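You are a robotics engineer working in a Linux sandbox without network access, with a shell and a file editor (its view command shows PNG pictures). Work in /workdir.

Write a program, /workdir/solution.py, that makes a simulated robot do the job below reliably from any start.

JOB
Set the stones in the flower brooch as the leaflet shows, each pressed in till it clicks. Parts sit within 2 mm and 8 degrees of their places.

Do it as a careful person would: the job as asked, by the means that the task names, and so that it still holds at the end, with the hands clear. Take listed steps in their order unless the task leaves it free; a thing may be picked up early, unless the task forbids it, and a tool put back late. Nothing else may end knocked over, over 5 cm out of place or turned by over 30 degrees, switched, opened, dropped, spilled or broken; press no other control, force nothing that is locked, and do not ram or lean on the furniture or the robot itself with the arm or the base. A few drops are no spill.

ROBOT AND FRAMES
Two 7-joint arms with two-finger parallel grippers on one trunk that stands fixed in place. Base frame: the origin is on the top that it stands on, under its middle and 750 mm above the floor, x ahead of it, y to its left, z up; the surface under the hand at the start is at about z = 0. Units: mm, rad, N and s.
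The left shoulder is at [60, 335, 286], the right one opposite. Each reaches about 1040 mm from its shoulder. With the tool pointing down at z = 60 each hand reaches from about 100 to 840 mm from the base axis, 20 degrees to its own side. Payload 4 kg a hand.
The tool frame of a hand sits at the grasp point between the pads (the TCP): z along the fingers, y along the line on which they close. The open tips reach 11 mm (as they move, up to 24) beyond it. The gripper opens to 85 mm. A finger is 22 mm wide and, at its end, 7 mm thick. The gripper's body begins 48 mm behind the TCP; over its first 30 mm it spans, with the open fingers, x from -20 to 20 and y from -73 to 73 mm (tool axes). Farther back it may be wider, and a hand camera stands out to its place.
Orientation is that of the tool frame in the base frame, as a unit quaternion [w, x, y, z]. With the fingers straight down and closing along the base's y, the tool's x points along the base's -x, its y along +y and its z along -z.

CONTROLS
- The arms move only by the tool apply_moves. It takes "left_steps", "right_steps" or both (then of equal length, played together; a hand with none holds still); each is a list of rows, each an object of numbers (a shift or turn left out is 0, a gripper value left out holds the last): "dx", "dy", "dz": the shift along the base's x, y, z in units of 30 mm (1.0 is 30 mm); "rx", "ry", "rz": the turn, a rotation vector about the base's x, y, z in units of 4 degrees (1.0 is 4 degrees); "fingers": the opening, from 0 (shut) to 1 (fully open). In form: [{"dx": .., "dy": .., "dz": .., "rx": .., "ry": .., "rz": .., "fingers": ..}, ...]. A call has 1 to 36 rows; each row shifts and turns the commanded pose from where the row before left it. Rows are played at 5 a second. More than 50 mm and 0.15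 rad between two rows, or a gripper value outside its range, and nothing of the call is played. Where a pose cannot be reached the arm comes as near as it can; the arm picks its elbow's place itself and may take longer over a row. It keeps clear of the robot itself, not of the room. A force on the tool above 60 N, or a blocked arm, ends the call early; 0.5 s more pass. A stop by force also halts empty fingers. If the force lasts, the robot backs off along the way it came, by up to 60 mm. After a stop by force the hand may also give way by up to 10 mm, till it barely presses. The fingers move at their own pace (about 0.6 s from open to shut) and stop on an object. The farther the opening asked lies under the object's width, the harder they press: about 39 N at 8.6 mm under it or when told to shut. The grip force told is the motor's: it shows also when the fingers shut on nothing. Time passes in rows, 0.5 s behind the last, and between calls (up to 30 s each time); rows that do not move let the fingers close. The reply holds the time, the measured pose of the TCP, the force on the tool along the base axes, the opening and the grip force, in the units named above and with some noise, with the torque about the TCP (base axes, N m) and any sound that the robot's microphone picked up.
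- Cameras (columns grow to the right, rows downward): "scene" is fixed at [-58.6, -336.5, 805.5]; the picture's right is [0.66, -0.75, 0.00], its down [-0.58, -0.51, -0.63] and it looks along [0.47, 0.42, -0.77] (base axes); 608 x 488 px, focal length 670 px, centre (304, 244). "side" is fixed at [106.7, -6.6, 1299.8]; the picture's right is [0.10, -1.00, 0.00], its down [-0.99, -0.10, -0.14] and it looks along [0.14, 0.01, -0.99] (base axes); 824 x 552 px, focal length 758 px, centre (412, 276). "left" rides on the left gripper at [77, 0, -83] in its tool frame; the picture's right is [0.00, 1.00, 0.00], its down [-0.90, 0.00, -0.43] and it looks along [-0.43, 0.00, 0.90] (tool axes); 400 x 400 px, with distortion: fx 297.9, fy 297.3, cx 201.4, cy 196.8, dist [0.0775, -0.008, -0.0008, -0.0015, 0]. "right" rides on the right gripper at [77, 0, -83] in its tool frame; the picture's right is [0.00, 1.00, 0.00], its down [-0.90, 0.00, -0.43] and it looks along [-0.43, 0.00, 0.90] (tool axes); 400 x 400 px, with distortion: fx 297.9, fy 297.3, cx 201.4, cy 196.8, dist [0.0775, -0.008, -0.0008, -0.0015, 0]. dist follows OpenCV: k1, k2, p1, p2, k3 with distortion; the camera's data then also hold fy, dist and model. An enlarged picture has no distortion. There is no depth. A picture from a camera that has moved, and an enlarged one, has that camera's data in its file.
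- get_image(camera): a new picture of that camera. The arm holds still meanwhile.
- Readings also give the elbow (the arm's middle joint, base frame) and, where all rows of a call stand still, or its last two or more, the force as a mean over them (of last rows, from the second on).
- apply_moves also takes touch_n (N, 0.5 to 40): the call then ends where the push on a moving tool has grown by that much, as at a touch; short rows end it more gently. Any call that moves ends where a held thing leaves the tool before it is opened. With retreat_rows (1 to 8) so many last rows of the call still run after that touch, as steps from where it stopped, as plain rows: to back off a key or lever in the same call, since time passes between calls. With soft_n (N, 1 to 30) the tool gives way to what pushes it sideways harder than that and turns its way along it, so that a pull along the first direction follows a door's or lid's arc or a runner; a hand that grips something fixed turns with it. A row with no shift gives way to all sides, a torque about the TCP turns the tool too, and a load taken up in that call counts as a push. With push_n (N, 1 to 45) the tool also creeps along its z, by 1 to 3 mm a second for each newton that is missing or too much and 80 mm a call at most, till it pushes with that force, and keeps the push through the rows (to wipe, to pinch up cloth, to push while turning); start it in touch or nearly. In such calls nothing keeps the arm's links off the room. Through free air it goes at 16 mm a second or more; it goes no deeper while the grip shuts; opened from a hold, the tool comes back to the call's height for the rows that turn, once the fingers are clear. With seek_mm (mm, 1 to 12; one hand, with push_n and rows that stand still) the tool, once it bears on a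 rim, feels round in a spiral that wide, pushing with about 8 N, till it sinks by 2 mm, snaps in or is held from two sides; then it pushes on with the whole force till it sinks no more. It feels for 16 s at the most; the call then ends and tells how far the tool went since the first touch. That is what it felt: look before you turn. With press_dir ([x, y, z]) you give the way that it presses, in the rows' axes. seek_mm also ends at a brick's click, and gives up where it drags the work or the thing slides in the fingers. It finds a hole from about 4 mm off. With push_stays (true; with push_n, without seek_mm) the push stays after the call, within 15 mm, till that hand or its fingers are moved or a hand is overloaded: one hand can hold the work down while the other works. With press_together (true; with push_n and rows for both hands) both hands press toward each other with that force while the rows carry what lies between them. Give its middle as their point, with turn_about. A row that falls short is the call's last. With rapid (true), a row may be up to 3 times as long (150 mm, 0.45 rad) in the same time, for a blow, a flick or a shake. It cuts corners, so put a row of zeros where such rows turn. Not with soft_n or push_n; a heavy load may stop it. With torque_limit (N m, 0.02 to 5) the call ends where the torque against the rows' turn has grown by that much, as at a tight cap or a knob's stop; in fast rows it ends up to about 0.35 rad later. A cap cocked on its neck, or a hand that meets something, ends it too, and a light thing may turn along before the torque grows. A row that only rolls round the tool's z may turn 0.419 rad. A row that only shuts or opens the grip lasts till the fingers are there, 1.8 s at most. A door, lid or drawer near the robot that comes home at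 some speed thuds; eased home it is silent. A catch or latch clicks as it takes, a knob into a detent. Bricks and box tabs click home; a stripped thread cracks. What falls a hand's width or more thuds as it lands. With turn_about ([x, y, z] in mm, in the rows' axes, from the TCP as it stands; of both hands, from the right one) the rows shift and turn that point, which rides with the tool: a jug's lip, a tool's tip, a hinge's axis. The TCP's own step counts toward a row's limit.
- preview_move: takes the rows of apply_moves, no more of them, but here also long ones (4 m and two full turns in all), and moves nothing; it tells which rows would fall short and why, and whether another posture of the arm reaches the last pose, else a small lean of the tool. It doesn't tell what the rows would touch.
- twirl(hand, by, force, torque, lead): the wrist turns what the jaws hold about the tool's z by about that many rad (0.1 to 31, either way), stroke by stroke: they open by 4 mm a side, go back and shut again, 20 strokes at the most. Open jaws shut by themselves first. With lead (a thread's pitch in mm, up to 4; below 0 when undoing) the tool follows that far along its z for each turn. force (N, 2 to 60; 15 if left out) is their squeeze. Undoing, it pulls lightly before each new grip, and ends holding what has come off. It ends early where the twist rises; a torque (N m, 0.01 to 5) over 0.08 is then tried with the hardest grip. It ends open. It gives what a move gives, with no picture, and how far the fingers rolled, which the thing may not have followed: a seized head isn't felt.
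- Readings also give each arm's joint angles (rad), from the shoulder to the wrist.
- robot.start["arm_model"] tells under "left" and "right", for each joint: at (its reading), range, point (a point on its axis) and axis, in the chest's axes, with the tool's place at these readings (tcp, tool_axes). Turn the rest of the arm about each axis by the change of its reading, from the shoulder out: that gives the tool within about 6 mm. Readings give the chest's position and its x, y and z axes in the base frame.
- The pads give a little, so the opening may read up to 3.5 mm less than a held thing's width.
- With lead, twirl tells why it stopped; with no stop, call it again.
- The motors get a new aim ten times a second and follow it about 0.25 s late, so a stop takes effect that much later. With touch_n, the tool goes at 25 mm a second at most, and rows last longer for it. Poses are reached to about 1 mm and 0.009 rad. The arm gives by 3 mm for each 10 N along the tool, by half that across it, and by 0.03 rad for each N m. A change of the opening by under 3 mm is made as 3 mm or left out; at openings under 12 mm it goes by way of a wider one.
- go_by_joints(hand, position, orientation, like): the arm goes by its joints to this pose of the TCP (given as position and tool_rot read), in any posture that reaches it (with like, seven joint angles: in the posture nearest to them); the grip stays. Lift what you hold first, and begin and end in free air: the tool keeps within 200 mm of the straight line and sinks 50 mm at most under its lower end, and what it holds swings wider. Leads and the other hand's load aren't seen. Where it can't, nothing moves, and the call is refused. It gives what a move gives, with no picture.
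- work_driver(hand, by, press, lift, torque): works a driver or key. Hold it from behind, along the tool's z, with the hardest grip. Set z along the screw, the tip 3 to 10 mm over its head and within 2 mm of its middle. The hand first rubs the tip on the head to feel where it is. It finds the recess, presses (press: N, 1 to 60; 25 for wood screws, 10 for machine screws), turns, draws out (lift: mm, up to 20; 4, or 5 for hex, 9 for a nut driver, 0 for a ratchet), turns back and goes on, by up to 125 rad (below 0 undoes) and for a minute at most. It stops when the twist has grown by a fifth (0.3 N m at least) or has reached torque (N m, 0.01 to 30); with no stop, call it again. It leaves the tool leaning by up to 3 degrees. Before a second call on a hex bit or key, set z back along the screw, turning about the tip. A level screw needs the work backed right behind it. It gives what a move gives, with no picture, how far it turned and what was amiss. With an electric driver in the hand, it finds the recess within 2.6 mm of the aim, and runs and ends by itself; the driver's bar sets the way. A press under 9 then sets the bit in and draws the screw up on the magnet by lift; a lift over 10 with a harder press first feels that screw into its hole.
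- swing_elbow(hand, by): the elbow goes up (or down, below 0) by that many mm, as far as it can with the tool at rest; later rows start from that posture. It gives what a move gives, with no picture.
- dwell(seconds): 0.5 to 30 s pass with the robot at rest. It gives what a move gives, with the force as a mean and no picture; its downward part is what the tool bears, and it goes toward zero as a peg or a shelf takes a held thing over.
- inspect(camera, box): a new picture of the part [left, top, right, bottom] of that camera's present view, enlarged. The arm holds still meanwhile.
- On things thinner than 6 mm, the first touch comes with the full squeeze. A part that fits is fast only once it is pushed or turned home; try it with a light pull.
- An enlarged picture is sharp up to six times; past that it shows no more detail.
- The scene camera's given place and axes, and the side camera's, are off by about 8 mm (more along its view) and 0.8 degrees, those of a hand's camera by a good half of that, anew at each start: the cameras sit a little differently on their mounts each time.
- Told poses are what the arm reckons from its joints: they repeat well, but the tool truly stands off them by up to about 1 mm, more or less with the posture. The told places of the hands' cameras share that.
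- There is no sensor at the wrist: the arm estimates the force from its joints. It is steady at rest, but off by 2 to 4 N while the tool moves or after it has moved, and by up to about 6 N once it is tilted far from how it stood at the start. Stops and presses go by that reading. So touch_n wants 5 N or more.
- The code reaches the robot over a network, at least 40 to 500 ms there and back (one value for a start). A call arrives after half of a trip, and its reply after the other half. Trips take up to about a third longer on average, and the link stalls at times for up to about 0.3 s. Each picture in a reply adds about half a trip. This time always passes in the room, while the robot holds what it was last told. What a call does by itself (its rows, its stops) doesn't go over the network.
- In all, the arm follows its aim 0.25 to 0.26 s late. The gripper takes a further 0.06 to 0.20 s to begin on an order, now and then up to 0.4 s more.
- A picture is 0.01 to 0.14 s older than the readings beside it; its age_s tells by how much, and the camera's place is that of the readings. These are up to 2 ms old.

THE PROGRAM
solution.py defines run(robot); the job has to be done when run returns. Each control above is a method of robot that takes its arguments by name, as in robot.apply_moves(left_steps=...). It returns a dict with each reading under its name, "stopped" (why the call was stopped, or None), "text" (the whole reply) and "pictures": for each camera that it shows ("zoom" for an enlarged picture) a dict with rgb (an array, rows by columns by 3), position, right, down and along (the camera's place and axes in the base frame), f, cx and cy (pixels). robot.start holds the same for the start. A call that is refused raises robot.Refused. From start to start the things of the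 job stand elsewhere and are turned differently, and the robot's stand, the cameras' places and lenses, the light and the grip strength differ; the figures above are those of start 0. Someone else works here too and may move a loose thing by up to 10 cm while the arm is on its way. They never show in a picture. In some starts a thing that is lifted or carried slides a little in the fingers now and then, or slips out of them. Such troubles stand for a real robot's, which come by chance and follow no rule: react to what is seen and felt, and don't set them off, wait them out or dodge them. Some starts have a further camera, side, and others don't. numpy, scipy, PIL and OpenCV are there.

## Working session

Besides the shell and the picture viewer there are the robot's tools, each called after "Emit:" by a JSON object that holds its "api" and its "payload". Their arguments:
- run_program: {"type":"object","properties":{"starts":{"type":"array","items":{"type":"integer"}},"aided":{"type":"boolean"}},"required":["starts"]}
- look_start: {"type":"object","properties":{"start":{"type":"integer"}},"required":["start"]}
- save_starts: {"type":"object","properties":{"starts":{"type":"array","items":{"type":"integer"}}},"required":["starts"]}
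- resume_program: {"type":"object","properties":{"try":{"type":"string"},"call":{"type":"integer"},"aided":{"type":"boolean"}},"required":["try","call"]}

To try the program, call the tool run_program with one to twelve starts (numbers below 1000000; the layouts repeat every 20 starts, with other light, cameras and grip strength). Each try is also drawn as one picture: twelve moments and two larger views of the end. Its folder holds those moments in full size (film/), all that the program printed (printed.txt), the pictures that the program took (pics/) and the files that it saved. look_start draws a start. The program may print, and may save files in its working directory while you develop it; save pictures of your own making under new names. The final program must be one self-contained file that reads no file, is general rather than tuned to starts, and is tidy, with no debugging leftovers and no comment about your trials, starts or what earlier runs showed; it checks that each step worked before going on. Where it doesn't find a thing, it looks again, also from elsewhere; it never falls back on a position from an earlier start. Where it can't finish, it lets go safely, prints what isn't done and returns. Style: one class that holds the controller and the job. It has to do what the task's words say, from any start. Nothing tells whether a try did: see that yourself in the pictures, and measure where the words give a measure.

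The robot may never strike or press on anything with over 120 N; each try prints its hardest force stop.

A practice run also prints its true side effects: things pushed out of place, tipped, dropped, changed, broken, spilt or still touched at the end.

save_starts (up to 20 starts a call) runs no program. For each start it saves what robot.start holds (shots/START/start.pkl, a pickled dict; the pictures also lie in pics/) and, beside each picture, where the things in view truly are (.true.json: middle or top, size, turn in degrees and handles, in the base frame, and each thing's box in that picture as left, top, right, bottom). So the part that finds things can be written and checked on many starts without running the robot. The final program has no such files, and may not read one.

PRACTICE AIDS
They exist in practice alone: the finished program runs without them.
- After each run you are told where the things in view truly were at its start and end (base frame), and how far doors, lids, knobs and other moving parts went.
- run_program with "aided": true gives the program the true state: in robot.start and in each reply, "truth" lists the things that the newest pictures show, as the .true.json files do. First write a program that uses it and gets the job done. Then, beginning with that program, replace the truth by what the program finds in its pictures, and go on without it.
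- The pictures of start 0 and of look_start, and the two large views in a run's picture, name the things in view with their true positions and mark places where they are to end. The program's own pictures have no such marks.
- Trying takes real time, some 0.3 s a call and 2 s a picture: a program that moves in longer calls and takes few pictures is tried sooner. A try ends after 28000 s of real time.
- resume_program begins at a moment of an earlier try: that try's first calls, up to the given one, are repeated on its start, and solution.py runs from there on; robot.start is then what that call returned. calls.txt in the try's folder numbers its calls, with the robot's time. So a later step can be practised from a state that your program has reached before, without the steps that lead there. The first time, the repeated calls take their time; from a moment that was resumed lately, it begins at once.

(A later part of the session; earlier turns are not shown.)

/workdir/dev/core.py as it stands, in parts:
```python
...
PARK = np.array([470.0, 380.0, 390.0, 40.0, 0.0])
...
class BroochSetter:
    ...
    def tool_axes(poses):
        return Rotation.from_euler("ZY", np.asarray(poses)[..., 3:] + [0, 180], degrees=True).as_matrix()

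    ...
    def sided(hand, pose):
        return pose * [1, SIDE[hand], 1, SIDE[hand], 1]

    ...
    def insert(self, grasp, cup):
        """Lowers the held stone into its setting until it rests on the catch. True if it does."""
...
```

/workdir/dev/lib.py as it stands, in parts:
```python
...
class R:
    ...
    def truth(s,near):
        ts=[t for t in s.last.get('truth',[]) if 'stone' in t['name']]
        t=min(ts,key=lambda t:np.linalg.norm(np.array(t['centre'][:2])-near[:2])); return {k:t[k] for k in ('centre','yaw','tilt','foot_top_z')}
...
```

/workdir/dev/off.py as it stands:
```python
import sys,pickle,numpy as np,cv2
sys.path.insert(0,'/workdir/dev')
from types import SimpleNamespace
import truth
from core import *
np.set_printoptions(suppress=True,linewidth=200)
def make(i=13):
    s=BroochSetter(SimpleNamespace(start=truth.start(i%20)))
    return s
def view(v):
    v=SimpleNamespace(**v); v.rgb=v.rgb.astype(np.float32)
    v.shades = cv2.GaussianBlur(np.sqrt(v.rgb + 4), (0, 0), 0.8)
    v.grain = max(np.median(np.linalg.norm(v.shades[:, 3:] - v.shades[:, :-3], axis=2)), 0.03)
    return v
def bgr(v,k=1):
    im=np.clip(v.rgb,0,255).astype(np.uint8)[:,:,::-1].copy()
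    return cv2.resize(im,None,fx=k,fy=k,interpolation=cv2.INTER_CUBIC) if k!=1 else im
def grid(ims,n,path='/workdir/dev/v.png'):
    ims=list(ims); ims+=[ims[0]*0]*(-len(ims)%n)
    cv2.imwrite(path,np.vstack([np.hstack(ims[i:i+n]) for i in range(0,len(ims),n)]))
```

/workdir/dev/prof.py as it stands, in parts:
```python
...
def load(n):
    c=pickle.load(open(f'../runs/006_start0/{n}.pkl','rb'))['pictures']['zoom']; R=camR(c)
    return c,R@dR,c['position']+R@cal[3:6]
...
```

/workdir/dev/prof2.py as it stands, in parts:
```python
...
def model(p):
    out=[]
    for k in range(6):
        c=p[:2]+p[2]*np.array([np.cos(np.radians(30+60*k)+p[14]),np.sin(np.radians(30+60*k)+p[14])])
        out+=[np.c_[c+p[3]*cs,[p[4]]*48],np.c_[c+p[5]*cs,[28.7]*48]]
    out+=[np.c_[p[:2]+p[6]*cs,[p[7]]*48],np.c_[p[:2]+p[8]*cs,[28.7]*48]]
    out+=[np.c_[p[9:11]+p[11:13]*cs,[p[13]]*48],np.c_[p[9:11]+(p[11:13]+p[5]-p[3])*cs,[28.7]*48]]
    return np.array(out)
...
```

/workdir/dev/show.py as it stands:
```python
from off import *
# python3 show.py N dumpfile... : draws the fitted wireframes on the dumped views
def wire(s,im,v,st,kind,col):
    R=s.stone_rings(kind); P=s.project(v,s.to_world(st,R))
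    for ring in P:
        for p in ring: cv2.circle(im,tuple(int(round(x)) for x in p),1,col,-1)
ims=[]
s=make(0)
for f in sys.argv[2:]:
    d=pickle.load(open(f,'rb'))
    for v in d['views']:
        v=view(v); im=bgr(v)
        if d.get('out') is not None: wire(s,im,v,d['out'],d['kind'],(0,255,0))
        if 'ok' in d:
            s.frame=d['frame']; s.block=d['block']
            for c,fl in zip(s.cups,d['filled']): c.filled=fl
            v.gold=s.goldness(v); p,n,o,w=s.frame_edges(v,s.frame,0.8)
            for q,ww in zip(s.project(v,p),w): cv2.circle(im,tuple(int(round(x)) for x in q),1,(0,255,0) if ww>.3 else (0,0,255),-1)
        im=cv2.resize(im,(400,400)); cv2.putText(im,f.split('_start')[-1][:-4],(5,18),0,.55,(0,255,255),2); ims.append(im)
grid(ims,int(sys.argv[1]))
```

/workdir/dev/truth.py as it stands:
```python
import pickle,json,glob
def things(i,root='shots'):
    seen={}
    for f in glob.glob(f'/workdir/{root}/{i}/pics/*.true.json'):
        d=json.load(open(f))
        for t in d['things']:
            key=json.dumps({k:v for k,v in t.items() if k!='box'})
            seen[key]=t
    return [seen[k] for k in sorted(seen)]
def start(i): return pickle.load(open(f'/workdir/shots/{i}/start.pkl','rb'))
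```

```bash
cd /workdir; cat runs/011_start4/log.txt | cut -c1-260; ls runs/011_start4; echo; grep -E "FAILED|NOT SEEN|== try|plan|mount|preview|GO BY|heard|left the" runs/011_start17/log.txt | cut -c1-230
```

```text
[22] mount right 6 0.19 [-0.29  0.29  0.3 ] [  0.    2.1 -11.6] [241.05  48.97  -0.05] 0.08
[22] leaflet 184.5 4.0
[27] survey ('right',) pink[ 277 -123] pink[237 132] purple[290 -27] amber[300 125] green[447   1] green[  17 -105]
[29]      apply_moves ['left hand out of reach, approached as far as the arm can: row 13 (row 13: joint 6, 7 at its end (1 is at the shoulder); short by 8.0 mm and 0.0 rad)']
[29] MOVE FAILED left [260.  80. 220.  40.   0.] at [279.1 105.  124.1  39.8  -0.3] [-1.625, -1.485, -0.916, 2.143, -1.101, 2.051, -3.065]
[29] TRAVEL FAILED left [260.  80. 220.  40.   0.] from [279.1 105.  124.1  39.8  -0.3]
[30]      apply_moves ['left hand out of reach, approached as far as the arm can: row 6 (row 6: joint 6, 7 at its end (1 is at the shoulder); short by 24.0 mm and 0.07 rad)']
[30] MOVE FAILED left [334.2  24.3 300.5  10.   25. ] at [309.6  62.7 221.4  23.3  14. ] [-1.726, -1.086, -1.21, 1.733, -1.002, 2.051, -3.067]
[30] TRAVEL FAILED left [334.2  24.3 300.5  10.   25. ] from [309.6  62.7 221.4  23.3  14. ]
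[37]     preview: left hand would fall short: row 4, 5 (row 4: the arm would meet the robot's body; short by 25.0 mm and 0.105 rad; another posture of the arm reaches t
[38]     preview: left hand would fall short: row 4, 5, 6, 7, 8, 9, 10, 11, 12, 13 (row 4: joint 6, 7 at its end (1 is at the shoulder); short by 31.0 mm and 0.244 rad;
[39]     preview: left hand would fall short: row 4, 5, 6, 7, 8, 9, 10, 11, 12, 13 (row 4: joint 6, 7 at its end (1 is at the shoulder); short by 31.0 mm and 0.244 rad;
[40]     preview: left hand would fall short: row 4, 5, 6, 7, 8, 9, 10 (row 4: joint 6, 7 at its end (1 is at the shoulder); short by 27.0 mm and 0.14 rad; another post
[41]     preview: left hand would fall short: row 5 (row 5: joint 6, 7 at its end (1 is at the shoulder); short by 22.0 mm and 0.14 rad; another posture of the arm reac
[42]     preview: left hand would fall short: row 3, 4, 5, 6 (row 3: joint 6, 7 at its end (1 is at the shoulder); short by 18.0 mm and 0.087 rad; another posture of th
[43]     preview: left hand would fall short: row 4, 5, 6, 7, 8, 9, 10, 11, 12, 13, 14, 15, 16, 17 (row 4: joint 6, 7 at its end (1 is at the shoulder); short by 16.0 m
[45]      apply_moves ['left hand out of reach, approached as far as the arm can: row 9 (row 9: joint 6, 7 at its end (1 is at the shoulder); short by 25.0 mm and 0.052 rad)']
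[45] MOVE FAILED left [394.2 104.3 300.5  10.   25. ] at [409.5 161.4 317.6  15.9  19.6] [-2.211, -0.737, -1.696, 1.276, -0.717, 2.049, -3.063]
[45] TRAVEL FAILED left [394.2 104.3 300.5  10.   25. ] from [409.5 161.4 317.6  15.9  19.6]
[47]      apply_moves ['left hand out of reach, approached as far as the arm can: row 9 (row 9: joint 6, 7 at its end (1 is at the shoulder); short by 37.0 mm and 0.052 rad)']
[47] MOVE FAILED left [254.2 -35.7 300.5  10.   25. ] at [360.5 170.9 343.9  24.7  12.3] [-1.944, -0.742, -1.297, 1.463, -0.721, 2.049, -3.063]
[47] TRAVEL FAILED left [254.2 -35.7 300.5  10.   25. ] from [360.5 170.9 343.9  24.7  12.3]
calls.txt
d0022_leaflet.pkl
film
film.png
log.txt
pics
printed.txt
solution.py

[21] mount right 6 0.21 [-0.22  0.02  0.34] [-4.2 -0.1 -3.8] [240.86 -49.4    0.02] -0.13
[47] mount left 6 0.23 [0.6  0.18 0.14] [-0.7 -2.5  2.9] [239.19 -48.4    0.39] 0.06
[60]   plan ('left', [372.3, 17.6, 16.6, 29.5, 0.0], 28.0, 'SET', [279.1, -34.0, 37.3, 30.1, 0.0], 0.0) 0.1s
[79]      apply_moves ['heard: snap']
[81] == try 0 pink True filled t=115
[89]   plan ('left', [285.8, -244.4, 16.4, 139.8, 0.0], 28.0, 'SET', [229.7, -34.2, 37.0, 150.1, 0.0], 0.0) 0.1s
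[96]   pick FAILED 22.0 0.0
[96] == try 1 pink False  t=136
[105]   plan ('right', [354.2, -219.7, 16.2, -18.7, 0.0], 28.0, 'SET', [231.4, -35.1, 36.6, -30.1, 0.0], 0.0) 0.1s
[124]      apply_moves ['heard: snap']
[126] == try 1 pink True filled t=181
[131] EXAMINE FAILED pink [ 286. -244.   18.] 0.25
[131] == try 2 pink False  t=191
[138]   plan ('left', [249.2, -196.3, 16.4, 87.4, 0.0], 28.0, 'SET', [254.5, -77.7, 37.1, 90.0, 0.0], 0.0) 0.1s
[159]      apply_moves ['heard: snap']
[161] == try 2 pink True filled t=238
[169]   plan ('left', [295.4, -127.3, 16.4, 96.3, 0.0], 28.0, 'SET', [255.5, -14.4, 37.5, 271.0, 0.0], 0.0) 0.1s
[188]      apply_moves ['heard: snap']
[190] == try 3 purple True filled t=282
[199]   plan ('right', [89.7, -1.4, 9.2, -118.0, -45.0], 27.4, 'PUT', [289.0, 126.7, 21.1, -195.0, 52.0], 6.1) 1.8s
[205]   pick FAILED 28.1 0.0
[205] == try 4 purple False  t=317
[213]   plan ('right', [140.0, 77.6, 16.3, -137.0, 0.0], 28.0, 'SET', [230.4, -65.7, 36.9, -149.5, 0.0], 0.0) 0.1s
[232]      apply_moves ['heard: snap']
[234] == try 4 purple True filled t=358
[242]   plan ('right', [91.1, -2.5, 9.0, -117.6, -45.0], 27.4, 'PUT', [171.3, 155.8, 20.7, -195.0, 52.0], 6.4) 1.7s
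[252] == try 5 purple True  t=393
[260]   plan ('right', [170.7, 155.6, 16.4, -211.5, 0.0], 28.0, 'SET', [287.1, -64.9, 36.8, -209.6, 0.0], 0.0) 0.1s
[279]      apply_moves ['heard: snap']
[281] == try 5 purple True filled t=435
[289]   plan ('left', [352.4, 62.7, 17.5, 66.2, 0.0], 32.0, 'SET', [256.8, -47.6, 41.2, 60.5, 0.0], 0.0) 0.1s
[304]    cup [-0.6  0.1 -0.5] amber mid [256.  -47.1  41.8] tilt 0 yaw 90 low 35.5 merit 15/0.18 | truth [[256.0, -49.0, 42.0], 120.0, 0] NOT SEEN IN SETTING
[304] == try 6 amber False  t=469
[311] EXAMINE FAILED amber [257. -47.  43.] -1.0
[311] == try 6 amber False  t=475
[319] GO BY JOINTS right
[334] GO BY JOINTS left
[338] EXAMINE FAILED amber [427.   9.   7.] 1.5620132573661238
[338] == try 6 amber False  t=532
[359] GO BY JOINTS left
[370] TRAVEL FAILED right [  83.7 -205.6  299.9 -100.    45. ] from [ 274.5 -205.6  299.9 -100.    45. ]
[373] TRAVEL FAILED left [ 83.7 173.  299.9 460.   45. ] from [272.9 173.  299.9 100.   45. ]
```

```bash
cd /workdir && cut -c1-260 runs/011_start4/calls.txt | head -34; python3 - <<'EOF'
import sys; sys.path.insert(0,'dev')
import truth
for i in range(20):
    s=truth.start(i)
    print(i,s['left_position'],s['left_joint angles'],s['right_position'],s['right_joint angles'])
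print(truth.start(4)['arm_model']['left'])
EOF
```

```text
1 1.0 s apply_moves
2 3.1 s apply_moves
3 4.8 s apply_moves
4 5.0 s inspect
5 5.9 s preview_move
6 8.0 s apply_moves
7 8.2 s inspect
8 8.5 s preview_move
9 10.8 s apply_moves
10 11.0 s inspect
11 11.3 s preview_move
12 15.0 s apply_moves
13 15.2 s inspect
14 15.5 s preview_move
15 19.4 s apply_moves
16 19.5 s inspect
17 19.8 s preview_move
18 22.1 s apply_moves
19 22.3 s inspect
20 22.6 s preview_move
21 25.9 s apply_moves
22 26.0 s inspect
23 27.9 s apply_moves
24 32.6 s apply_moves
25 32.7 s inspect
26 35.3 s apply_moves
27 35.5 s inspect
28 39.1 s apply_moves
29 42.5 s apply_moves
30 44.4 s apply_moves
31 47.7 s apply_moves
32 50.8 s apply_moves
33 51.0 s inspect
34 51.9 s preview_move
0 [418.2, 191.7, 298.9] [-0.079, 0.243, -0.562, 1.648, 0.134, 1.288, 2.634] [422.1, -183.0, 368.9] [-0.264, 0.283, -0.874, 1.433, 0.215, 1.524, 2.539]
1 [408.7, 211.3, 324.9] [-0.625, 0.445, -1.395, 1.616, 0.442, 1.452, 2.335] [361.9, -103.8, 360.5] [0.363, 0.171, -0.337, 1.51, 0.056, 1.471, 2.44]
2 [472.2, 268.8, 278.8] [-0.262, 0.34, -0.56, 1.595, 0.187, 1.26, 2.812] [504.0, -202.8, 281.6] [-0.279, 0.543, -0.923, 1.433, 0.433, 1.379, 2.487]
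3 [434.6, 151.8, 304.6] [-0.077, 0.349, -0.726, 1.536, 0.234, 1.347, 2.471] [417.6, -192.2, 346.6] [-0.396, 0.312, -1.033, 1.517, 0.269, 1.464, 2.498]
4 [368.0, 275.6, 354.5] [-1.703, -0.361, -1.381, 1.679, -0.358, 1.534, -2.794] [376.5, -3.6, 283.0] [0.792, 0.37, -0.009, 1.478, 0.003, 1.293, 2.34]
5 [532.1, 373.2, 282.8] [0.513, 0.545, 1.016, 1.433, -0.461, 1.417, -2.641] [434.6, -149.5, 262.3] [-0.023, 0.372, -0.651, 1.634, 0.236, 1.218, 2.464]
6 [454.2, 298.2, 339.0] [-0.712, 0.407, -1.164, 1.499, 0.374, 1.48, 2.684] [448.0, -103.6, 313.8] [0.161, 0.393, -0.546, 1.407, 0.202, 1.398, 2.433]
7 [458.6, 34.4, 371.8] [0.63, 0.449, -0.01, 1.072, 0.003, 1.621, 2.503] [502.1, -362.3, 311.3] [0.654, 0.487, 1.168, 1.477, -0.45, 1.47, -2.627]
8 [446.7, 110.2, 290.3] [0.098, 0.41, -0.62, 1.477, 0.241, 1.33, 2.405] [405.6, -215.7, 362.8] [-0.62, 0.344, -1.299, 1.52, 0.333, 1.529, 2.464]
9 [407.6, 213.4, 303.3] [-0.576, 0.377, -1.234, 1.676, 0.367, 1.351, 2.423] [427.3, -169.5, 350.0] [-0.168, 0.3, -0.792, 1.457, 0.213, 1.473, 2.52]
10 [453.2, 300.4, 343.4] [2.299, -0.785, 1.323, 1.543, 0.771, 1.765, 2.253] [455.1, -65.4, 263.3] [0.346, 0.463, -0.375, 1.436, 0.173, 1.276, 2.405]
11 [451.0, 91.0, 301.5] [0.223, 0.414, -0.494, 1.407, 0.195, 1.37, 2.421] [405.2, -217.3, 368.2] [-0.634, 0.339, -1.307, 1.51, 0.326, 1.541, 2.473]
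12 [433.5, 153.8, 361.4] [0.147, 0.265, -0.396, 1.396, 0.101, 1.499, 2.604] [482.7, -250.3, 308.5] [-0.559, 0.586, -1.272, 1.471, 0.56, 1.491, 2.431]
13 [492.8, 228.1, 310.7] [-0.307, 0.45, -0.838, 1.421, 0.332, 1.417, 2.611] [429.3, -164.9, 327.0] [-0.154, 0.318, -0.784, 1.511, 0.225, 1.405, 2.499]
14 [396.8, 231.8, 337.5] [-0.754, 0.49, -1.569, 1.628, 0.492, 1.52, 2.299] [372.9, -49.0, 315.7] [0.62, 0.278, -0.148, 1.506, 0.042, 1.358, 2.374]
15 [436.8, 144.8, 332.3] [0.148, 0.293, -0.421, 1.456, 0.12, 1.417, 2.569] [471.0, -271.1, 295.4] [-0.646, 0.567, -1.286, 1.552, 0.548, 1.435, 2.468]
16 [447.1, 108.4, 266.6] [0.131, 0.422, -0.571, 1.529, 0.236, 1.258, 2.407] [483.3, -248.7, 316.0] [-0.49, 0.496, -1.089, 1.452, 0.438, 1.456, 2.545]
17 [455.5, 63.7, 371.7] [0.4, 0.419, -0.323, 1.141, 0.129, 1.6, 2.447] [439.6, -319.7, 307.1] [-0.892, 0.667, -1.602, 1.628, 0.665, 1.545, 2.402]
18 [433.2, 154.2, 289.5] [-0.099, 0.361, -0.75, 1.58, 0.253, 1.302, 2.45] [413.3, -202.0, 352.1] [-0.541, 0.374, -1.262, 1.522, 0.356, 1.504, 2.419]
19 [536.7, 86.6, 294.2] [0.199, 0.616, -0.534, 1.122, 0.3, 1.475, 2.461] [353.9, -293.1, 362.6] [1.937, -0.55, 1.14, 1.744, 0.496, 1.639, 2.316]
{'at': [-1.70257, -0.36163, -1.3809, 1.67883, -0.35814, 1.53484, -2.79445], 'range': [[-3.05433, 3.05433], [-2.19911, 2.19911], [-3.05433, 3.05433], [0.03491, 2.53073], [-3.05433, 3.05433], [-2.04204, 2.04204], [-3.05433, 3.05433]], 'point': [[60.0, 330.0, -128.3], [54.7, 329.3, 0.0], [58.1, 254.7, 196.8], [69.9, 175.2, 391.4], [267.7, 240.5, 382.0], [367.3, 276.3, 378.3], [367.8, 275.8, 210.9]], 'axis': [[0.0, 0.0, -1.0], [-0.9913, -0.1314, 0.0], [0.0465, -0.3507, 0.9353], [-0.3078, 0.8858, 0.3474], [0.9398, 0.3401, -0.0345], [-0.3404, 0.9403, -0.0031], [0.0025, -0.0024, -1.0]], 'slides': [False, False, False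, False, False, False, False], 'tcp': [368.2, 275.4, 68.8], 'tool_axes': [[-1.0, -0.0002, -0.0025], [-0.0001, 1.0, -0.0024], [0.0025, -0.0024, -1.0]]}
```

```bash
cd /workdir/dev && sed -n '/^\[281\]/,$p' ../runs/011_start17/log.txt | cut -c1-250; ls ../runs/011_start17/d03*; python3 show.py 3 ../runs/011_start17/d0304_cup.pkl ../runs/011_start17/d03{0,1}*_pose.pkl
```

```text
[281] == try 5 purple True filled t=435
[288] pose amber mid [352.4  62.7  18.9] tilt 0 yaw 66 low 12.6 merit 95/0.77 | truth [[353.0, 61.0, 18.0], 126.0, 0] 0.2s
[289]   plan ('left', [352.4, 62.7, 17.5, 66.2, 0.0], 32.0, 'SET', [256.8, -47.6, 41.2, 60.5, 0.0], 0.0) 0.1s
[292]    pre shift [-0.1   0.17  0.15] amber mid [352.3  62.8  18.6] tilt 0 yaw 66 low 12.3 merit 104/0.80 | truth [[353.0, 61.0, 18.0], 126.0, 0]
[293]      feel 8.0 left 0.0 off [ 0.09  0.07 -0.29] z 17.2 [-0.9, 0.1, 2.3]
[295]   pick [0.08 0.01 5.01] 22.0 20.1
[297]    frame True [2.47 1.15 0.03] [ 0.01 -0.    0.42] 107
[298]    grip shift [-0.25  0.58  0.27] amber mid [281.3  -2.2  73.3] tilt 0 yaw 61 low 67.0 merit 118/0.94 | truth [[282.0, -4.0, 73.0], 121.0, 0]
[300]      feel 8.0 left 0.0 off [0.88 0.45 0.47] z 46.7 [0.7, -1.4, -0.5]
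[301]      feel 6.0 left 5.1 off [0.18 0.35 5.07] z 40.8 [1.3, -0.3, -0.8]
[304]    cup [-0.6  0.1 -0.5] amber mid [256.  -47.1  41.8] tilt 0 yaw 90 low 35.5 merit 15/0.18 | truth [[256.0, -49.0, 42.0], 120.0, 0] NOT SEEN IN SETTING
[304] == try 6 amber False  t=469
[311] pose amber mid [254.6 -52.5  62.4] tilt 127 yaw -128 low 52.4 merit -3/0.00 | truth [[256.0, -49.0, 42.0], 120.0, 0] 0.2s
[311] EXAMINE FAILED amber [257. -47.  43.] -1.0
[311] == try 6 amber False  t=475
[316] survey ('left', 0) green[432   7] green[ 156 -164] green[432   8]
[319] GO BY JOINTS right
[323] survey ('right', 0) green[432   7] green[ 154 -169] green[432  21]
[327] survey ('right', 45) green[432   7] green[ 154 -169] green[437  24] green[ 443 -157]
[332] survey ('left', 45) green[434   5] green[ 152 -167] green[437  24] green[ 443 -157] amber[427   9]
[334] GO BY JOINTS left
[338] EXAMINE FAILED amber [427.   9.   7.] 1.5620132573661238
[338] == try 6 amber False  t=532
[343] survey ('left', 0) green[432   8] green[ 153 -168] green[437  24] green[ 443 -157]
[348] survey ('right', 0) green[433  22] green[ 154 -169] green[437  24] green[ 443 -157]
[352] survey ('right', 45) green[436  24] green[ 154 -169] green[437  24] green[ 444 -158]
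[357] survey ('left', 45) green[436  24] green[ 153 -167] green[437  24] green[ 444 -158] green[434   5]
[359] GO BY JOINTS left
[363] survey ('left', -45) green[436  24] green[ 152 -168] green[437  24] green[ 438 -169] green[428  11]
[368] survey ('right', -45) green[430  18] green[ 154 -168] green[437  24] green[ 438 -169] green[428  11]
[370] TRAVEL FAILED right [  83.7 -205.6  299.9 -100.    45. ] from [ 274.5 -205.6  299.9 -100.    45. ]
[370] survey ('right', 90) green[430  18] green[ 153 -169] green[437  24] green[ 438 -169] green[428  11] green[ 445 -156]
[373] TRAVEL FAILED left [ 83.7 173.  299.9 460.   45. ] from [272.9 173.  299.9 100.   45. ]
[373] survey ('left', 90) green[430  18] green[ 153 -166] green[437  24] green[ 446 -176] green[428  11] green[ 445 -156]
../runs/011_start17/d0304_cup.pkl
../runs/011_start17/d0311_pose.pklTraceback (most recent call last):
  File "/workdir/dev/show.py", line 10, in <module>
    d=pickle.load(open(f,'rb'))
                  ~~~~^^^^^^^^
FileNotFoundError: [Errno 2] No such file or directory: '../runs/011_start17/d030*_pose.pkl'
```

```bash
cd /workdir/dev && python3 show.py 3 ../runs/011_start17/d0304_cup.pkl ../runs/011_start17/d0311_pose.pkl ../runs/011_start1{3,8}/d03*_cup.pkl; ls ../runs/011_start1{3,8}/*_cup.pkl; grep -h "   cup" ../runs/011_start1{3,7,8}/log.txt | cut -c1-200
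```

```text
../runs/011_start13/d0076_cup.pkl
../runs/011_start13/d0124_cup.pkl
../runs/011_start13/d0153_cup.pkl
../runs/011_start13/d0184_cup.pkl
../runs/011_start13/d0216_cup.pkl
../runs/011_start13/d0245_cup.pkl
../runs/011_start13/d0276_cup.pkl
../runs/011_start13/d0325_cup.pkl
../runs/011_start18/d0077_cup.pkl
../runs/011_start18/d0107_cup.pkl
../runs/011_start18/d0136_cup.pkl
../runs/011_start18/d0184_cup.pkl
../runs/011_start18/d0214_cup.pkl
../runs/011_start18/d0243_cup.pkl
../runs/011_start18/d0272_cup.pkl
../runs/011_start18/d0319_cup.pkl
[76]    cup [-0.1 -0.  -0.4] pink mid [329.6  63.   39. ] tilt 0 yaw 90 low 32.7 merit 52/0.54 | truth [[330.0, 64.0, 39.0], -120.0, 0] 
[124]    cup [ 0.4 -0.4 -0.2] pink mid [279.2  64.4  38.8] tilt 0 yaw 89 low 32.5 merit 58/0.48 | truth [[280.0, 64.0, 39.0], -90.0, 0] 
[153]    cup [ 0.2  0.2 -0.5] pink mid [304.2  21.4  38.3] tilt 0 yaw 90 low 32.0 merit 81/0.71 | truth [[305.0, 21.0, 39.0], 29.0, 0] 
[184]    cup [ 0.1 -0.5 -0.2] purple mid [304.7  78.7  38.8] tilt 0 yaw 119 low 32.5 merit 78/0.73 | truth [[306.0, 78.0, 39.0], 89.0, 0] 
[216]    cup [-0.2  0.1 -0.5] purple mid [281.1  34.9  38.8] tilt 0 yaw 90 low 32.5 merit 73/0.60 | truth [[281.0, 36.0, 39.0], 60.0, 0] 
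[245]    cup [-0.1  0.  -0.4] purple mid [330.5  35.2  38.9] tilt 0 yaw 89 low 32.6 merit 72/0.57 | truth [[331.0, 36.0, 39.0], 149.0, 0] 
[276]    cup [-0.4 -0.8 -0.7] amber mid [305.   48.9  41.7] tilt 0 yaw 111 low 35.4 merit 35/0.42 | truth [[305.0, 50.0, 42.0], 172.0, 0] 
[325]    cup [ 0.  -0.  -0.5] green mid [247.4  28.8  38.9] tilt 0 yaw 89 low 32.6 merit 101/0.78 | truth [[247.0, 29.0, 39.0], 89.0, 0] 
[75]    cup [ 0.4  0.1 -0.2] pink mid [279.9 -34.   38.7] tilt 0 yaw 90 low 32.5 merit 81/0.68 | truth [[280.0, -36.0, 39.0], -150.0, 0] 
[120]    cup [ 0.9  0.4 -0.1] pink mid [232.2 -35.1  38.5] tilt 0 yaw 120 low 32.2 merit 86/0.70 | truth [[232.0, -35.0, 39.0], 120.0, 0] 
[153]    cup [ 0.5 -0.2 -0.5] pink mid [257.  -76.1  38.9] tilt 0 yaw 90 low 32.6 merit 86/0.77 | truth [[258.0, -78.0, 39.0], -60.0, 0] 
[184]    cup [ 0.3  0.4 -0.6] purple mid [256.9 -18.8  38.5] tilt 0 yaw 120 low 32.2 merit 79/0.70 | truth [[257.0, -20.0, 39.0], 0.0, 0] 
[228]    cup [ 0.1  0.1 -0.5] purple mid [233.9 -63.1  38.3] tilt 1 yaw 90 low 32.0 merit 42/0.33 | truth [[233.0, -64.0, 39.0], -60.0, 0] 
[275]    cup [-0.4  0.2 -0.2] purple mid [283.  -62.7  38.6] tilt 0 yaw 120 low 32.3 merit 64/0.52 | truth [[282.0, -63.0, 39.0], 61.0, 0] 
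[304]    cup [-0.6  0.1 -0.5] amber mid [256.  -47.1  41.8] tilt 0 yaw 90 low 35.5 merit 15/0.18 | truth [[256.0, -49.0, 42.0], 120.0, 0] NOT SEEN IN SETTING
[77]    cup [ 0.4  0.2 -0.6] pink mid [229.5  14.5  38.1] tilt 1 yaw 119 low 31.8 merit 60/0.51 | truth [[230.0, 15.0, 39.0], -61.0, 0] 
[107]    cup [-0.6  0.4 -0.7] pink mid [181.5  15.9  39.1] tilt 0 yaw 120 low 32.8 merit 84/0.69 | truth [[179.0, 15.0, 39.0], 120.0, 0] 
[136]    cup [-0.5 -0.8 -0.8] pink mid [206.1 -27.2  39.3] tilt 0 yaw 120 low 33.0 merit 64/0.48 | truth [[205.0, -28.0, 39.0], -150.0, 0] 
[184]    cup [ 0.4 -1.4  0.2] purple mid [203.8  27.7  39. ] tilt 0 yaw 117 low 32.7 merit 95/0.73 | truth [[205.0, 28.0, 39.0], -33.0, 0] 
[214]    cup [1.6 1.2 0.5] purple mid [182.5 -12.8  40.4] tilt 0 yaw 91 low 34.1 merit 70/0.52 | truth [[181.0, -14.0, 39.0], 61.0, 0] 
[243]    cup [ 0.3 -0.7 -0.7] purple mid [232.3 -13.5  39.2] tilt 0 yaw 90 low 32.9 merit 47/0.38 | truth [[232.0, -14.0, 39.0], 30.0, 0] 
[272]    cup [ 0.2 -0.5 -0.5] amber mid [207.6   0.2  42.4] tilt 1 yaw 90 low 36.1 merit 43/0.58 | truth [[207.0, 0.0, 42.0], -60.0, 0] 
[319]    cup [-0.1 -0.2 -0.5] green mid [150.6 -20.3  39.4] tilt 1 yaw 90 low 33.1 merit 79/0.70 | truth [[149.0, -22.0, 39.0], -90.0, 0] 
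```

View /workdir/dev/v.png

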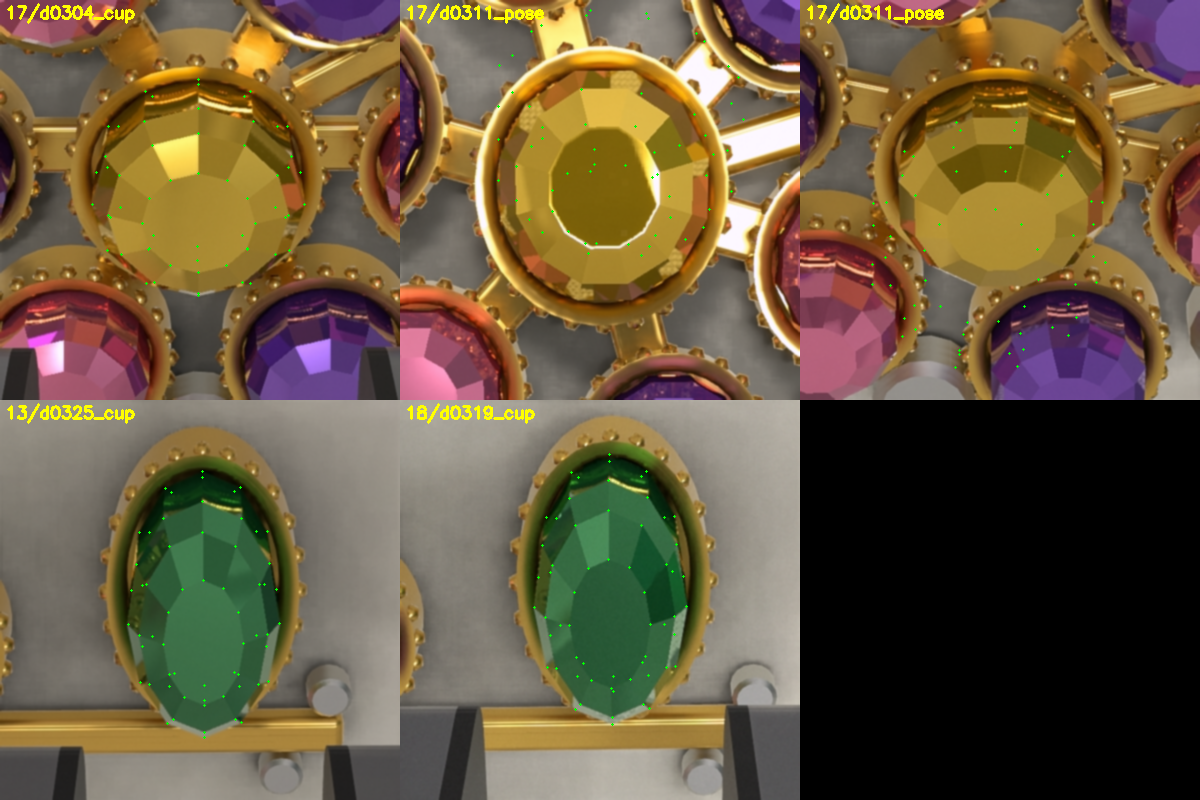

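```bash
cd /workdir/dev && cat > fk.py <<'EOF'
from off import *
def fk(model,q):
    T=np.eye(4); pts=[]
    for a,p,ax,qq in zip(model['at'],model['point'],model['axis'],q):
        R=Rotation.from_rotvec(np.array(ax)*(qq-a)).as_matrix(); M=np.eye(4); M[:3,:3]=R; M[:3,3]=np.array(p)-R@p
        pts.append(T[:3,:3]@p+T[:3,3]); T=T@M
    tcp=T[:3,:3]@model['tcp']+T[:3,3]; rot=T[:3,:3]@np.array(model['tool_axes']).T
    return tcp+[0,0,285.7],rot,np.array(pts)+[0,0,285.7]
def ik(model,tcp,rot,q0,w=1e-2):
    def r(q):
        t,R,_=fk(model,q); return np.r_[t-tcp,300*Rotation.from_matrix(R@rot.T).as_rotvec(),w*(q-q0)*100]
    return least_squares(r,q0).x
if __name__=='__main__':
    s=make(0)
    for i,h in ((4,'left'),(10,'left'),(19,'right'),(5,'left'),(7,'right'),(0,'left'),(0,'right')):
        m=truth.start(i)['arm_model'][h]
        goal=s.sided(h,PARK); rot=s.tool_axes(goal); tcp=goal[:3]-24*rot[:,2]
        qc=ik(m,tcp,rot,np.array([0,.4,0,1.3,0,1.4,2.5]))
        qw=ik(m,tcp,s.tool_axes(goal*[1,1,1,0,1]),np.array(m['at']))
        P=np.array([fk(m,qw+(qc-qw)*t)[0] for t in np.linspace(0,1,21)])
        print(i,h,qw.round(2),qc.round(2),P.min(0).round(),P.max(0).round())
EOF
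python3 fk.py; python3 - <<'EOF'
import sys; sys.path.insert(0,'/workdir/dev')
from off import *
import json
ims=[]
for i in (18,0,4,8,11,3):
    st=truth.start(i); p=st['pictures']['scene']; im=p['rgb'][:,:,::-1].copy()
    T=truth.things(i); b=np.array([t for t in T if 'work board' in t['name']][0]['centre'])
    ax=np.c_[p['right'],p['down'],p['along']]
    def pr(P):
        r=(np.array(P,float)-p['position'])@ax; return tuple((r[:2]/r[2]*p['f']+[p['cx'],p['cy']]).round().astype(int))
    for dx,c in ((400,(0,0,255)),(450,(0,255,0)),(500,(255,0,0))):
        cv2.line(im,pr([b[0]+dx,b[1]-500,0]),pr([b[0]+dx,b[1]+700,0]),c,1)
        cv2.line(im,pr([b[0]-100,b[1]+dx+200,0]),pr([b[0]+500,b[1]+dx+200,0]),c,1)
    ims.append(im)
grid(ims,3)
EOF
```

```text
4 left [-2.52 -0.51 -1.7   1.21 -0.53  1.82 -2.48] [-0.09  0.24  0.04  1.24 -0.01  1.66  2.58] [390. 351. 414.] [470. 402. 539.]
10 left [ 2.22 -0.77  1.29  1.27  0.82  1.99  2.51] [-0.09  0.24  0.04  1.24 -0.01  1.66  2.58] [364. 343. 414.] [470. 411. 558.]
19 right [ 2.19 -0.68  1.41  1.27  0.72  1.91  2.6 ] [-0.09  0.24  0.04  1.24 -0.01  1.66  2.58] [ 379. -405.  414.] [ 470. -347.  550.]
5 left [ 0.59  0.33  1.09  1.26 -0.3   1.71 -2.71] [-0.09  0.24  0.04  1.24 -0.01  1.66  2.58] [470. 380. 401.] [470. 384. 414.]
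7 right [ 0.65  0.37  1.22  1.27 -0.35  1.73 -2.66] [-0.09  0.24  0.04  1.24 -0.01  1.66  2.58] [ 470. -385.  397.] [ 470. -380.  414.]
0 left [-0.44  0.27 -0.45  1.23  0.12  1.67  3.16] [-0.09  0.24  0.04  1.24 -0.01  1.66  2.58] [470. 380. 412.] [470. 380. 414.]
0 right [-0.65  0.33 -0.81  1.22  0.24  1.69  3.05] [-0.09  0.24  0.04  1.24 -0.01  1.66  2.58] [ 470. -380.  406.] [ 470. -378.  414.]
```

View /workdir/dev/v.png

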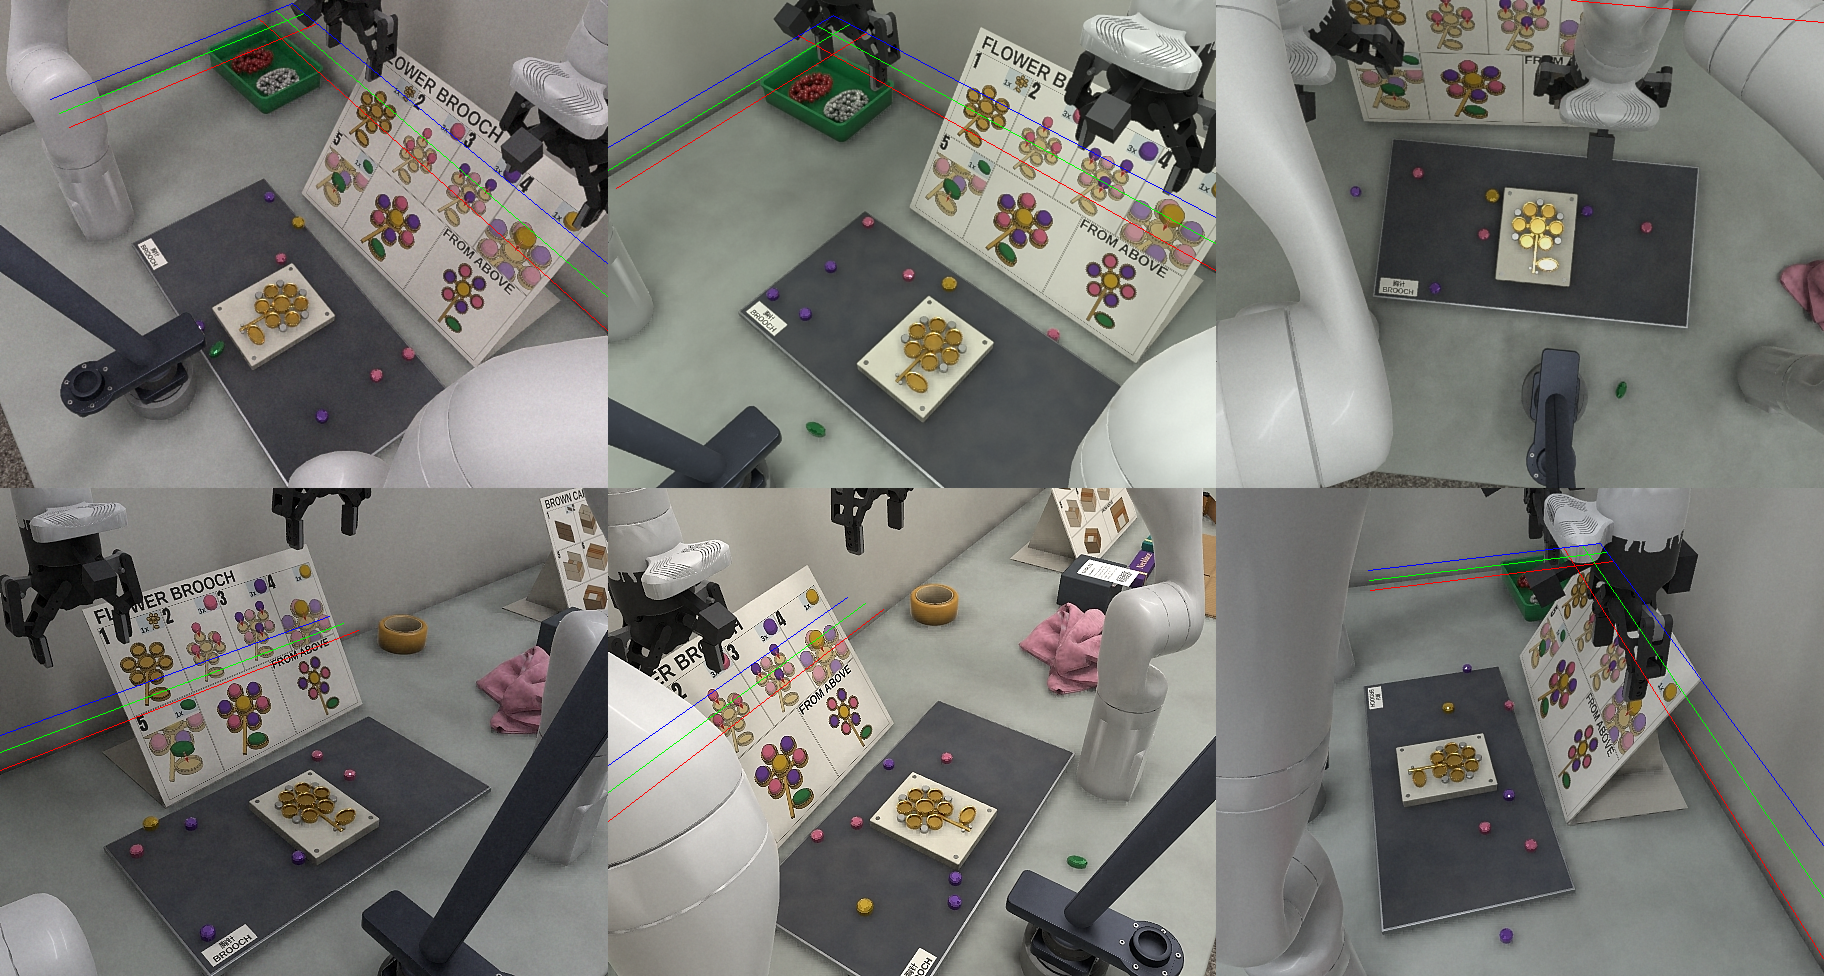

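```bash
cd /workdir/dev && cat > t_grain.py <<'EOF'
from off import *
import glob,collections
R=collections.defaultdict(list)
for f in sorted(glob.glob('../runs/01[01]_*/d*_*.pkl')):
    tag=f.split('_')[-1][:-4]
    if tag not in('pose','pre','grip','cup'): continue
    d=pickle.load(open(f,'rb'))
    for v in d['views']:
        v=view(v); g=np.linalg.norm(v.shades[:,3:]-v.shades[:,:-3],axis=2)
        lap=np.linalg.norm(v.shades[:,6:]-2*v.shades[:,3:-3]+v.shades[:,:-6],axis=2)
        R[(f.split('/')[2],d['hand'],tag)].append([np.median(g),np.percentile(g,20),np.percentile(g,10),np.median(lap),np.percentile(lap,20)])
for k in sorted(R): a=np.array(R[k]); print(k,len(a),np.median(a,0).round(3),a.max(0).round(3))
EOF
python3 t_grain.py
```

```text
('010_start0', 'left', 'cup') 2 [0.142 0.059 0.04  0.191 0.087] [0.149 0.061 0.042 0.2   0.09 ]
('010_start0', 'left', 'grip') 2 [0.14  0.062 0.043 0.201 0.094] [0.159 0.068 0.046 0.217 0.1  ]
('010_start0', 'left', 'pose') 4 [0.095 0.052 0.038 0.15  0.082] [0.103 0.055 0.039 0.154 0.085]
('010_start0', 'left', 'pre') 2 [0.104 0.056 0.04  0.162 0.089] [0.109 0.057 0.041 0.168 0.089]
('010_start0', 'right', 'cup') 6 [0.194 0.075 0.049 0.248 0.107] [0.379 0.118 0.072 0.447 0.158]
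('010_start0', 'right', 'grip') 6 [0.181 0.078 0.052 0.27  0.117] [0.226 0.093 0.063 0.331 0.142]
('010_start0', 'right', 'pose') 16 [0.114 0.063 0.046 0.18  0.1  ] [0.133 0.072 0.053 0.211 0.114]
('010_start0', 'right', 'pre') 8 [0.12  0.066 0.047 0.188 0.104] [0.128 0.07  0.051 0.201 0.108]
('010_start1', 'left', 'cup') 5 [0.124 0.046 0.03  0.153 0.063] [0.285 0.08  0.048 0.301 0.097]
('010_start1', 'left', 'grip') 5 [0.107 0.047 0.032 0.157 0.07 ] [0.147 0.052 0.035 0.206 0.079]
('010_start1', 'left', 'pose') 10 [0.074 0.039 0.028 0.108 0.059] [0.082 0.042 0.03  0.119 0.065]
('010_start1', 'left', 'pre') 5 [0.075 0.04  0.029 0.112 0.061] [0.078 0.042 0.03  0.118 0.065]
('010_start1', 'right', 'cup') 3 [0.153 0.06  0.038 0.197 0.085] [0.192 0.06  0.04  0.221 0.085]
('010_start1', 'right', 'grip') 3 [0.158 0.066 0.044 0.243 0.102] [0.168 0.068 0.045 0.252 0.105]
('010_start1', 'right', 'pose') 10 [0.085 0.047 0.034 0.134 0.074] [0.091 0.05  0.036 0.143 0.08 ]
('010_start1', 'right', 'pre') 5 [0.091 0.05  0.036 0.139 0.076] [0.098 0.052 0.037 0.142 0.078]
('010_start13', 'left', 'grip') 1 [0.113 0.034 0.022 0.116 0.044] [0.113 0.034 0.022 0.116 0.044]
('010_start13', 'left', 'pose') 2 [0.042 0.022 0.016 0.06  0.033] [0.043 0.022 0.016 0.061 0.033]
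('010_start13', 'left', 'pre') 1 [0.053 0.026 0.018 0.065 0.035] [0.053 0.026 0.018 0.065 0.035]
('010_start13', 'right', 'cup') 2 [0.142 0.049 0.032 0.155 0.065] [0.153 0.052 0.034 0.16  0.067]
('010_start13', 'right', 'grip') 2 [0.12  0.05  0.034 0.162 0.071] [0.142 0.057 0.038 0.183 0.08 ]
('010_start13', 'right', 'pose') 38 [0.079 0.04  0.028 0.109 0.058] [0.085 0.042 0.03  0.115 0.064]
('010_start13', 'right', 'pre') 2 [0.076 0.041 0.03  0.114 0.063] [0.077 0.042 0.03  0.116 0.064]
('010_start9', 'left', 'cup') 4 [0.126 0.045 0.03  0.15  0.064] [0.145 0.052 0.034 0.171 0.071]
('010_start9', 'left', 'grip') 5 [0.117 0.047 0.032 0.158 0.069] [0.161 0.061 0.041 0.231 0.091]
('010_start9', 'left', 'pose') 28 [0.072 0.039 0.027 0.107 0.057] [0.149 0.049 0.031 0.145 0.065]
('010_start9', 'left', 'pre') 9 [0.114 0.044 0.03  0.146 0.064] [0.157 0.053 0.034 0.168 0.07 ]
('010_start9', 'right', 'cup') 5 [0.164 0.056 0.037 0.199 0.082] [0.321 0.099 0.062 0.357 0.133]
('010_start9', 'right', 'grip') 5 [0.142 0.062 0.043 0.211 0.095] [0.177 0.07  0.047 0.262 0.107]
('010_start9', 'right', 'pose') 18 [0.083 0.045 0.033 0.13  0.072] [0.095 0.051 0.037 0.149 0.081]
('010_start9', 'right', 'pre') 13 [0.086 0.044 0.032 0.128 0.07 ] [0.099 0.054 0.039 0.154 0.085]
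('011_start13', 'left', 'cup') 5 [0.13  0.034 0.021 0.11  0.04 ] [0.315 0.053 0.03  0.311 0.066]
('011_start13', 'left', 'grip') 5 [0.051 0.025 0.017 0.072 0.036] [0.061 0.027 0.018 0.077 0.038]
('011_start13', 'left', 'pose') 12 [0.044 0.023 0.017 0.06  0.033] [0.064 0.027 0.018 0.07  0.035]
('011_start13', 'left', 'pre') 6 [0.048 0.024 0.017 0.059 0.034] [0.054 0.027 0.019 0.066 0.036]
('011_start13', 'right', 'cup') 3 [0.132 0.048 0.032 0.16  0.068] [0.177 0.052 0.032 0.189 0.07 ]
('011_start13', 'right', 'grip') 3 [0.083 0.041 0.029 0.13  0.064] [0.083 0.043 0.031 0.132 0.068]
('011_start13', 'right', 'pose') 8 [0.073 0.04  0.029 0.11  0.061] [0.082 0.041 0.03  0.111 0.062]
('011_start13', 'right', 'pre') 4 [0.077 0.041 0.03  0.115 0.063] [0.078 0.042 0.031 0.12  0.066]
('011_start17', 'left', 'cup') 4 [0.143 0.034 0.019 0.121 0.037] [0.335 0.059 0.032 0.3   0.062]
('011_start17', 'left', 'grip') 4 [0.048 0.023 0.016 0.067 0.034] [0.053 0.024 0.017 0.069 0.034]
('011_start17', 'left', 'pose') 14 [0.045 0.023 0.016 0.058 0.032] [0.395 0.068 0.031 0.348 0.067]
('011_start17', 'left', 'pre') 5 [0.045 0.023 0.017 0.06  0.033] [0.051 0.025 0.018 0.061 0.034]
('011_start17', 'right', 'cup') 3 [0.113 0.032 0.02  0.112 0.039] [0.183 0.042 0.025 0.153 0.046]
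('011_start17', 'right', 'grip') 3 [0.056 0.026 0.018 0.073 0.035] [0.057 0.026 0.018 0.074 0.035]
('011_start17', 'right', 'pose') 8 [0.044 0.022 0.016 0.057 0.032] [0.049 0.023 0.017 0.06  0.034]
('011_start17', 'right', 'pre') 5 [0.047 0.024 0.018 0.06  0.033] [0.052 0.026 0.018 0.069 0.036]
('011_start18', 'left', 'cup') 6 [0.143 0.047 0.03  0.162 0.064] [0.376 0.084 0.046 0.371 0.099]
('011_start18', 'left', 'grip') 6 [0.078 0.038 0.026 0.117 0.057] [0.117 0.051 0.034 0.152 0.064]
('011_start18', 'left', 'pose') 14 [0.07  0.037 0.027 0.103 0.056] [0.085 0.042 0.03  0.113 0.062]
('011_start18', 'left', 'pre') 7 [0.075 0.039 0.028 0.107 0.058] [0.081 0.04  0.029 0.109 0.06 ]
('011_start18', 'right', 'cup') 2 [0.145 0.037 0.022 0.12  0.039] [0.154 0.038 0.023 0.124 0.039]
('011_start18', 'right', 'grip') 2 [0.057 0.025 0.017 0.075 0.035] [0.064 0.027 0.018 0.08  0.036]
('011_start18', 'right', 'pose') 6 [0.045 0.024 0.017 0.059 0.033] [0.052 0.026 0.018 0.065 0.036]
('011_start18', 'right', 'pre') 3 [0.052 0.025 0.018 0.062 0.034] [0.055 0.027 0.019 0.072 0.038]
```

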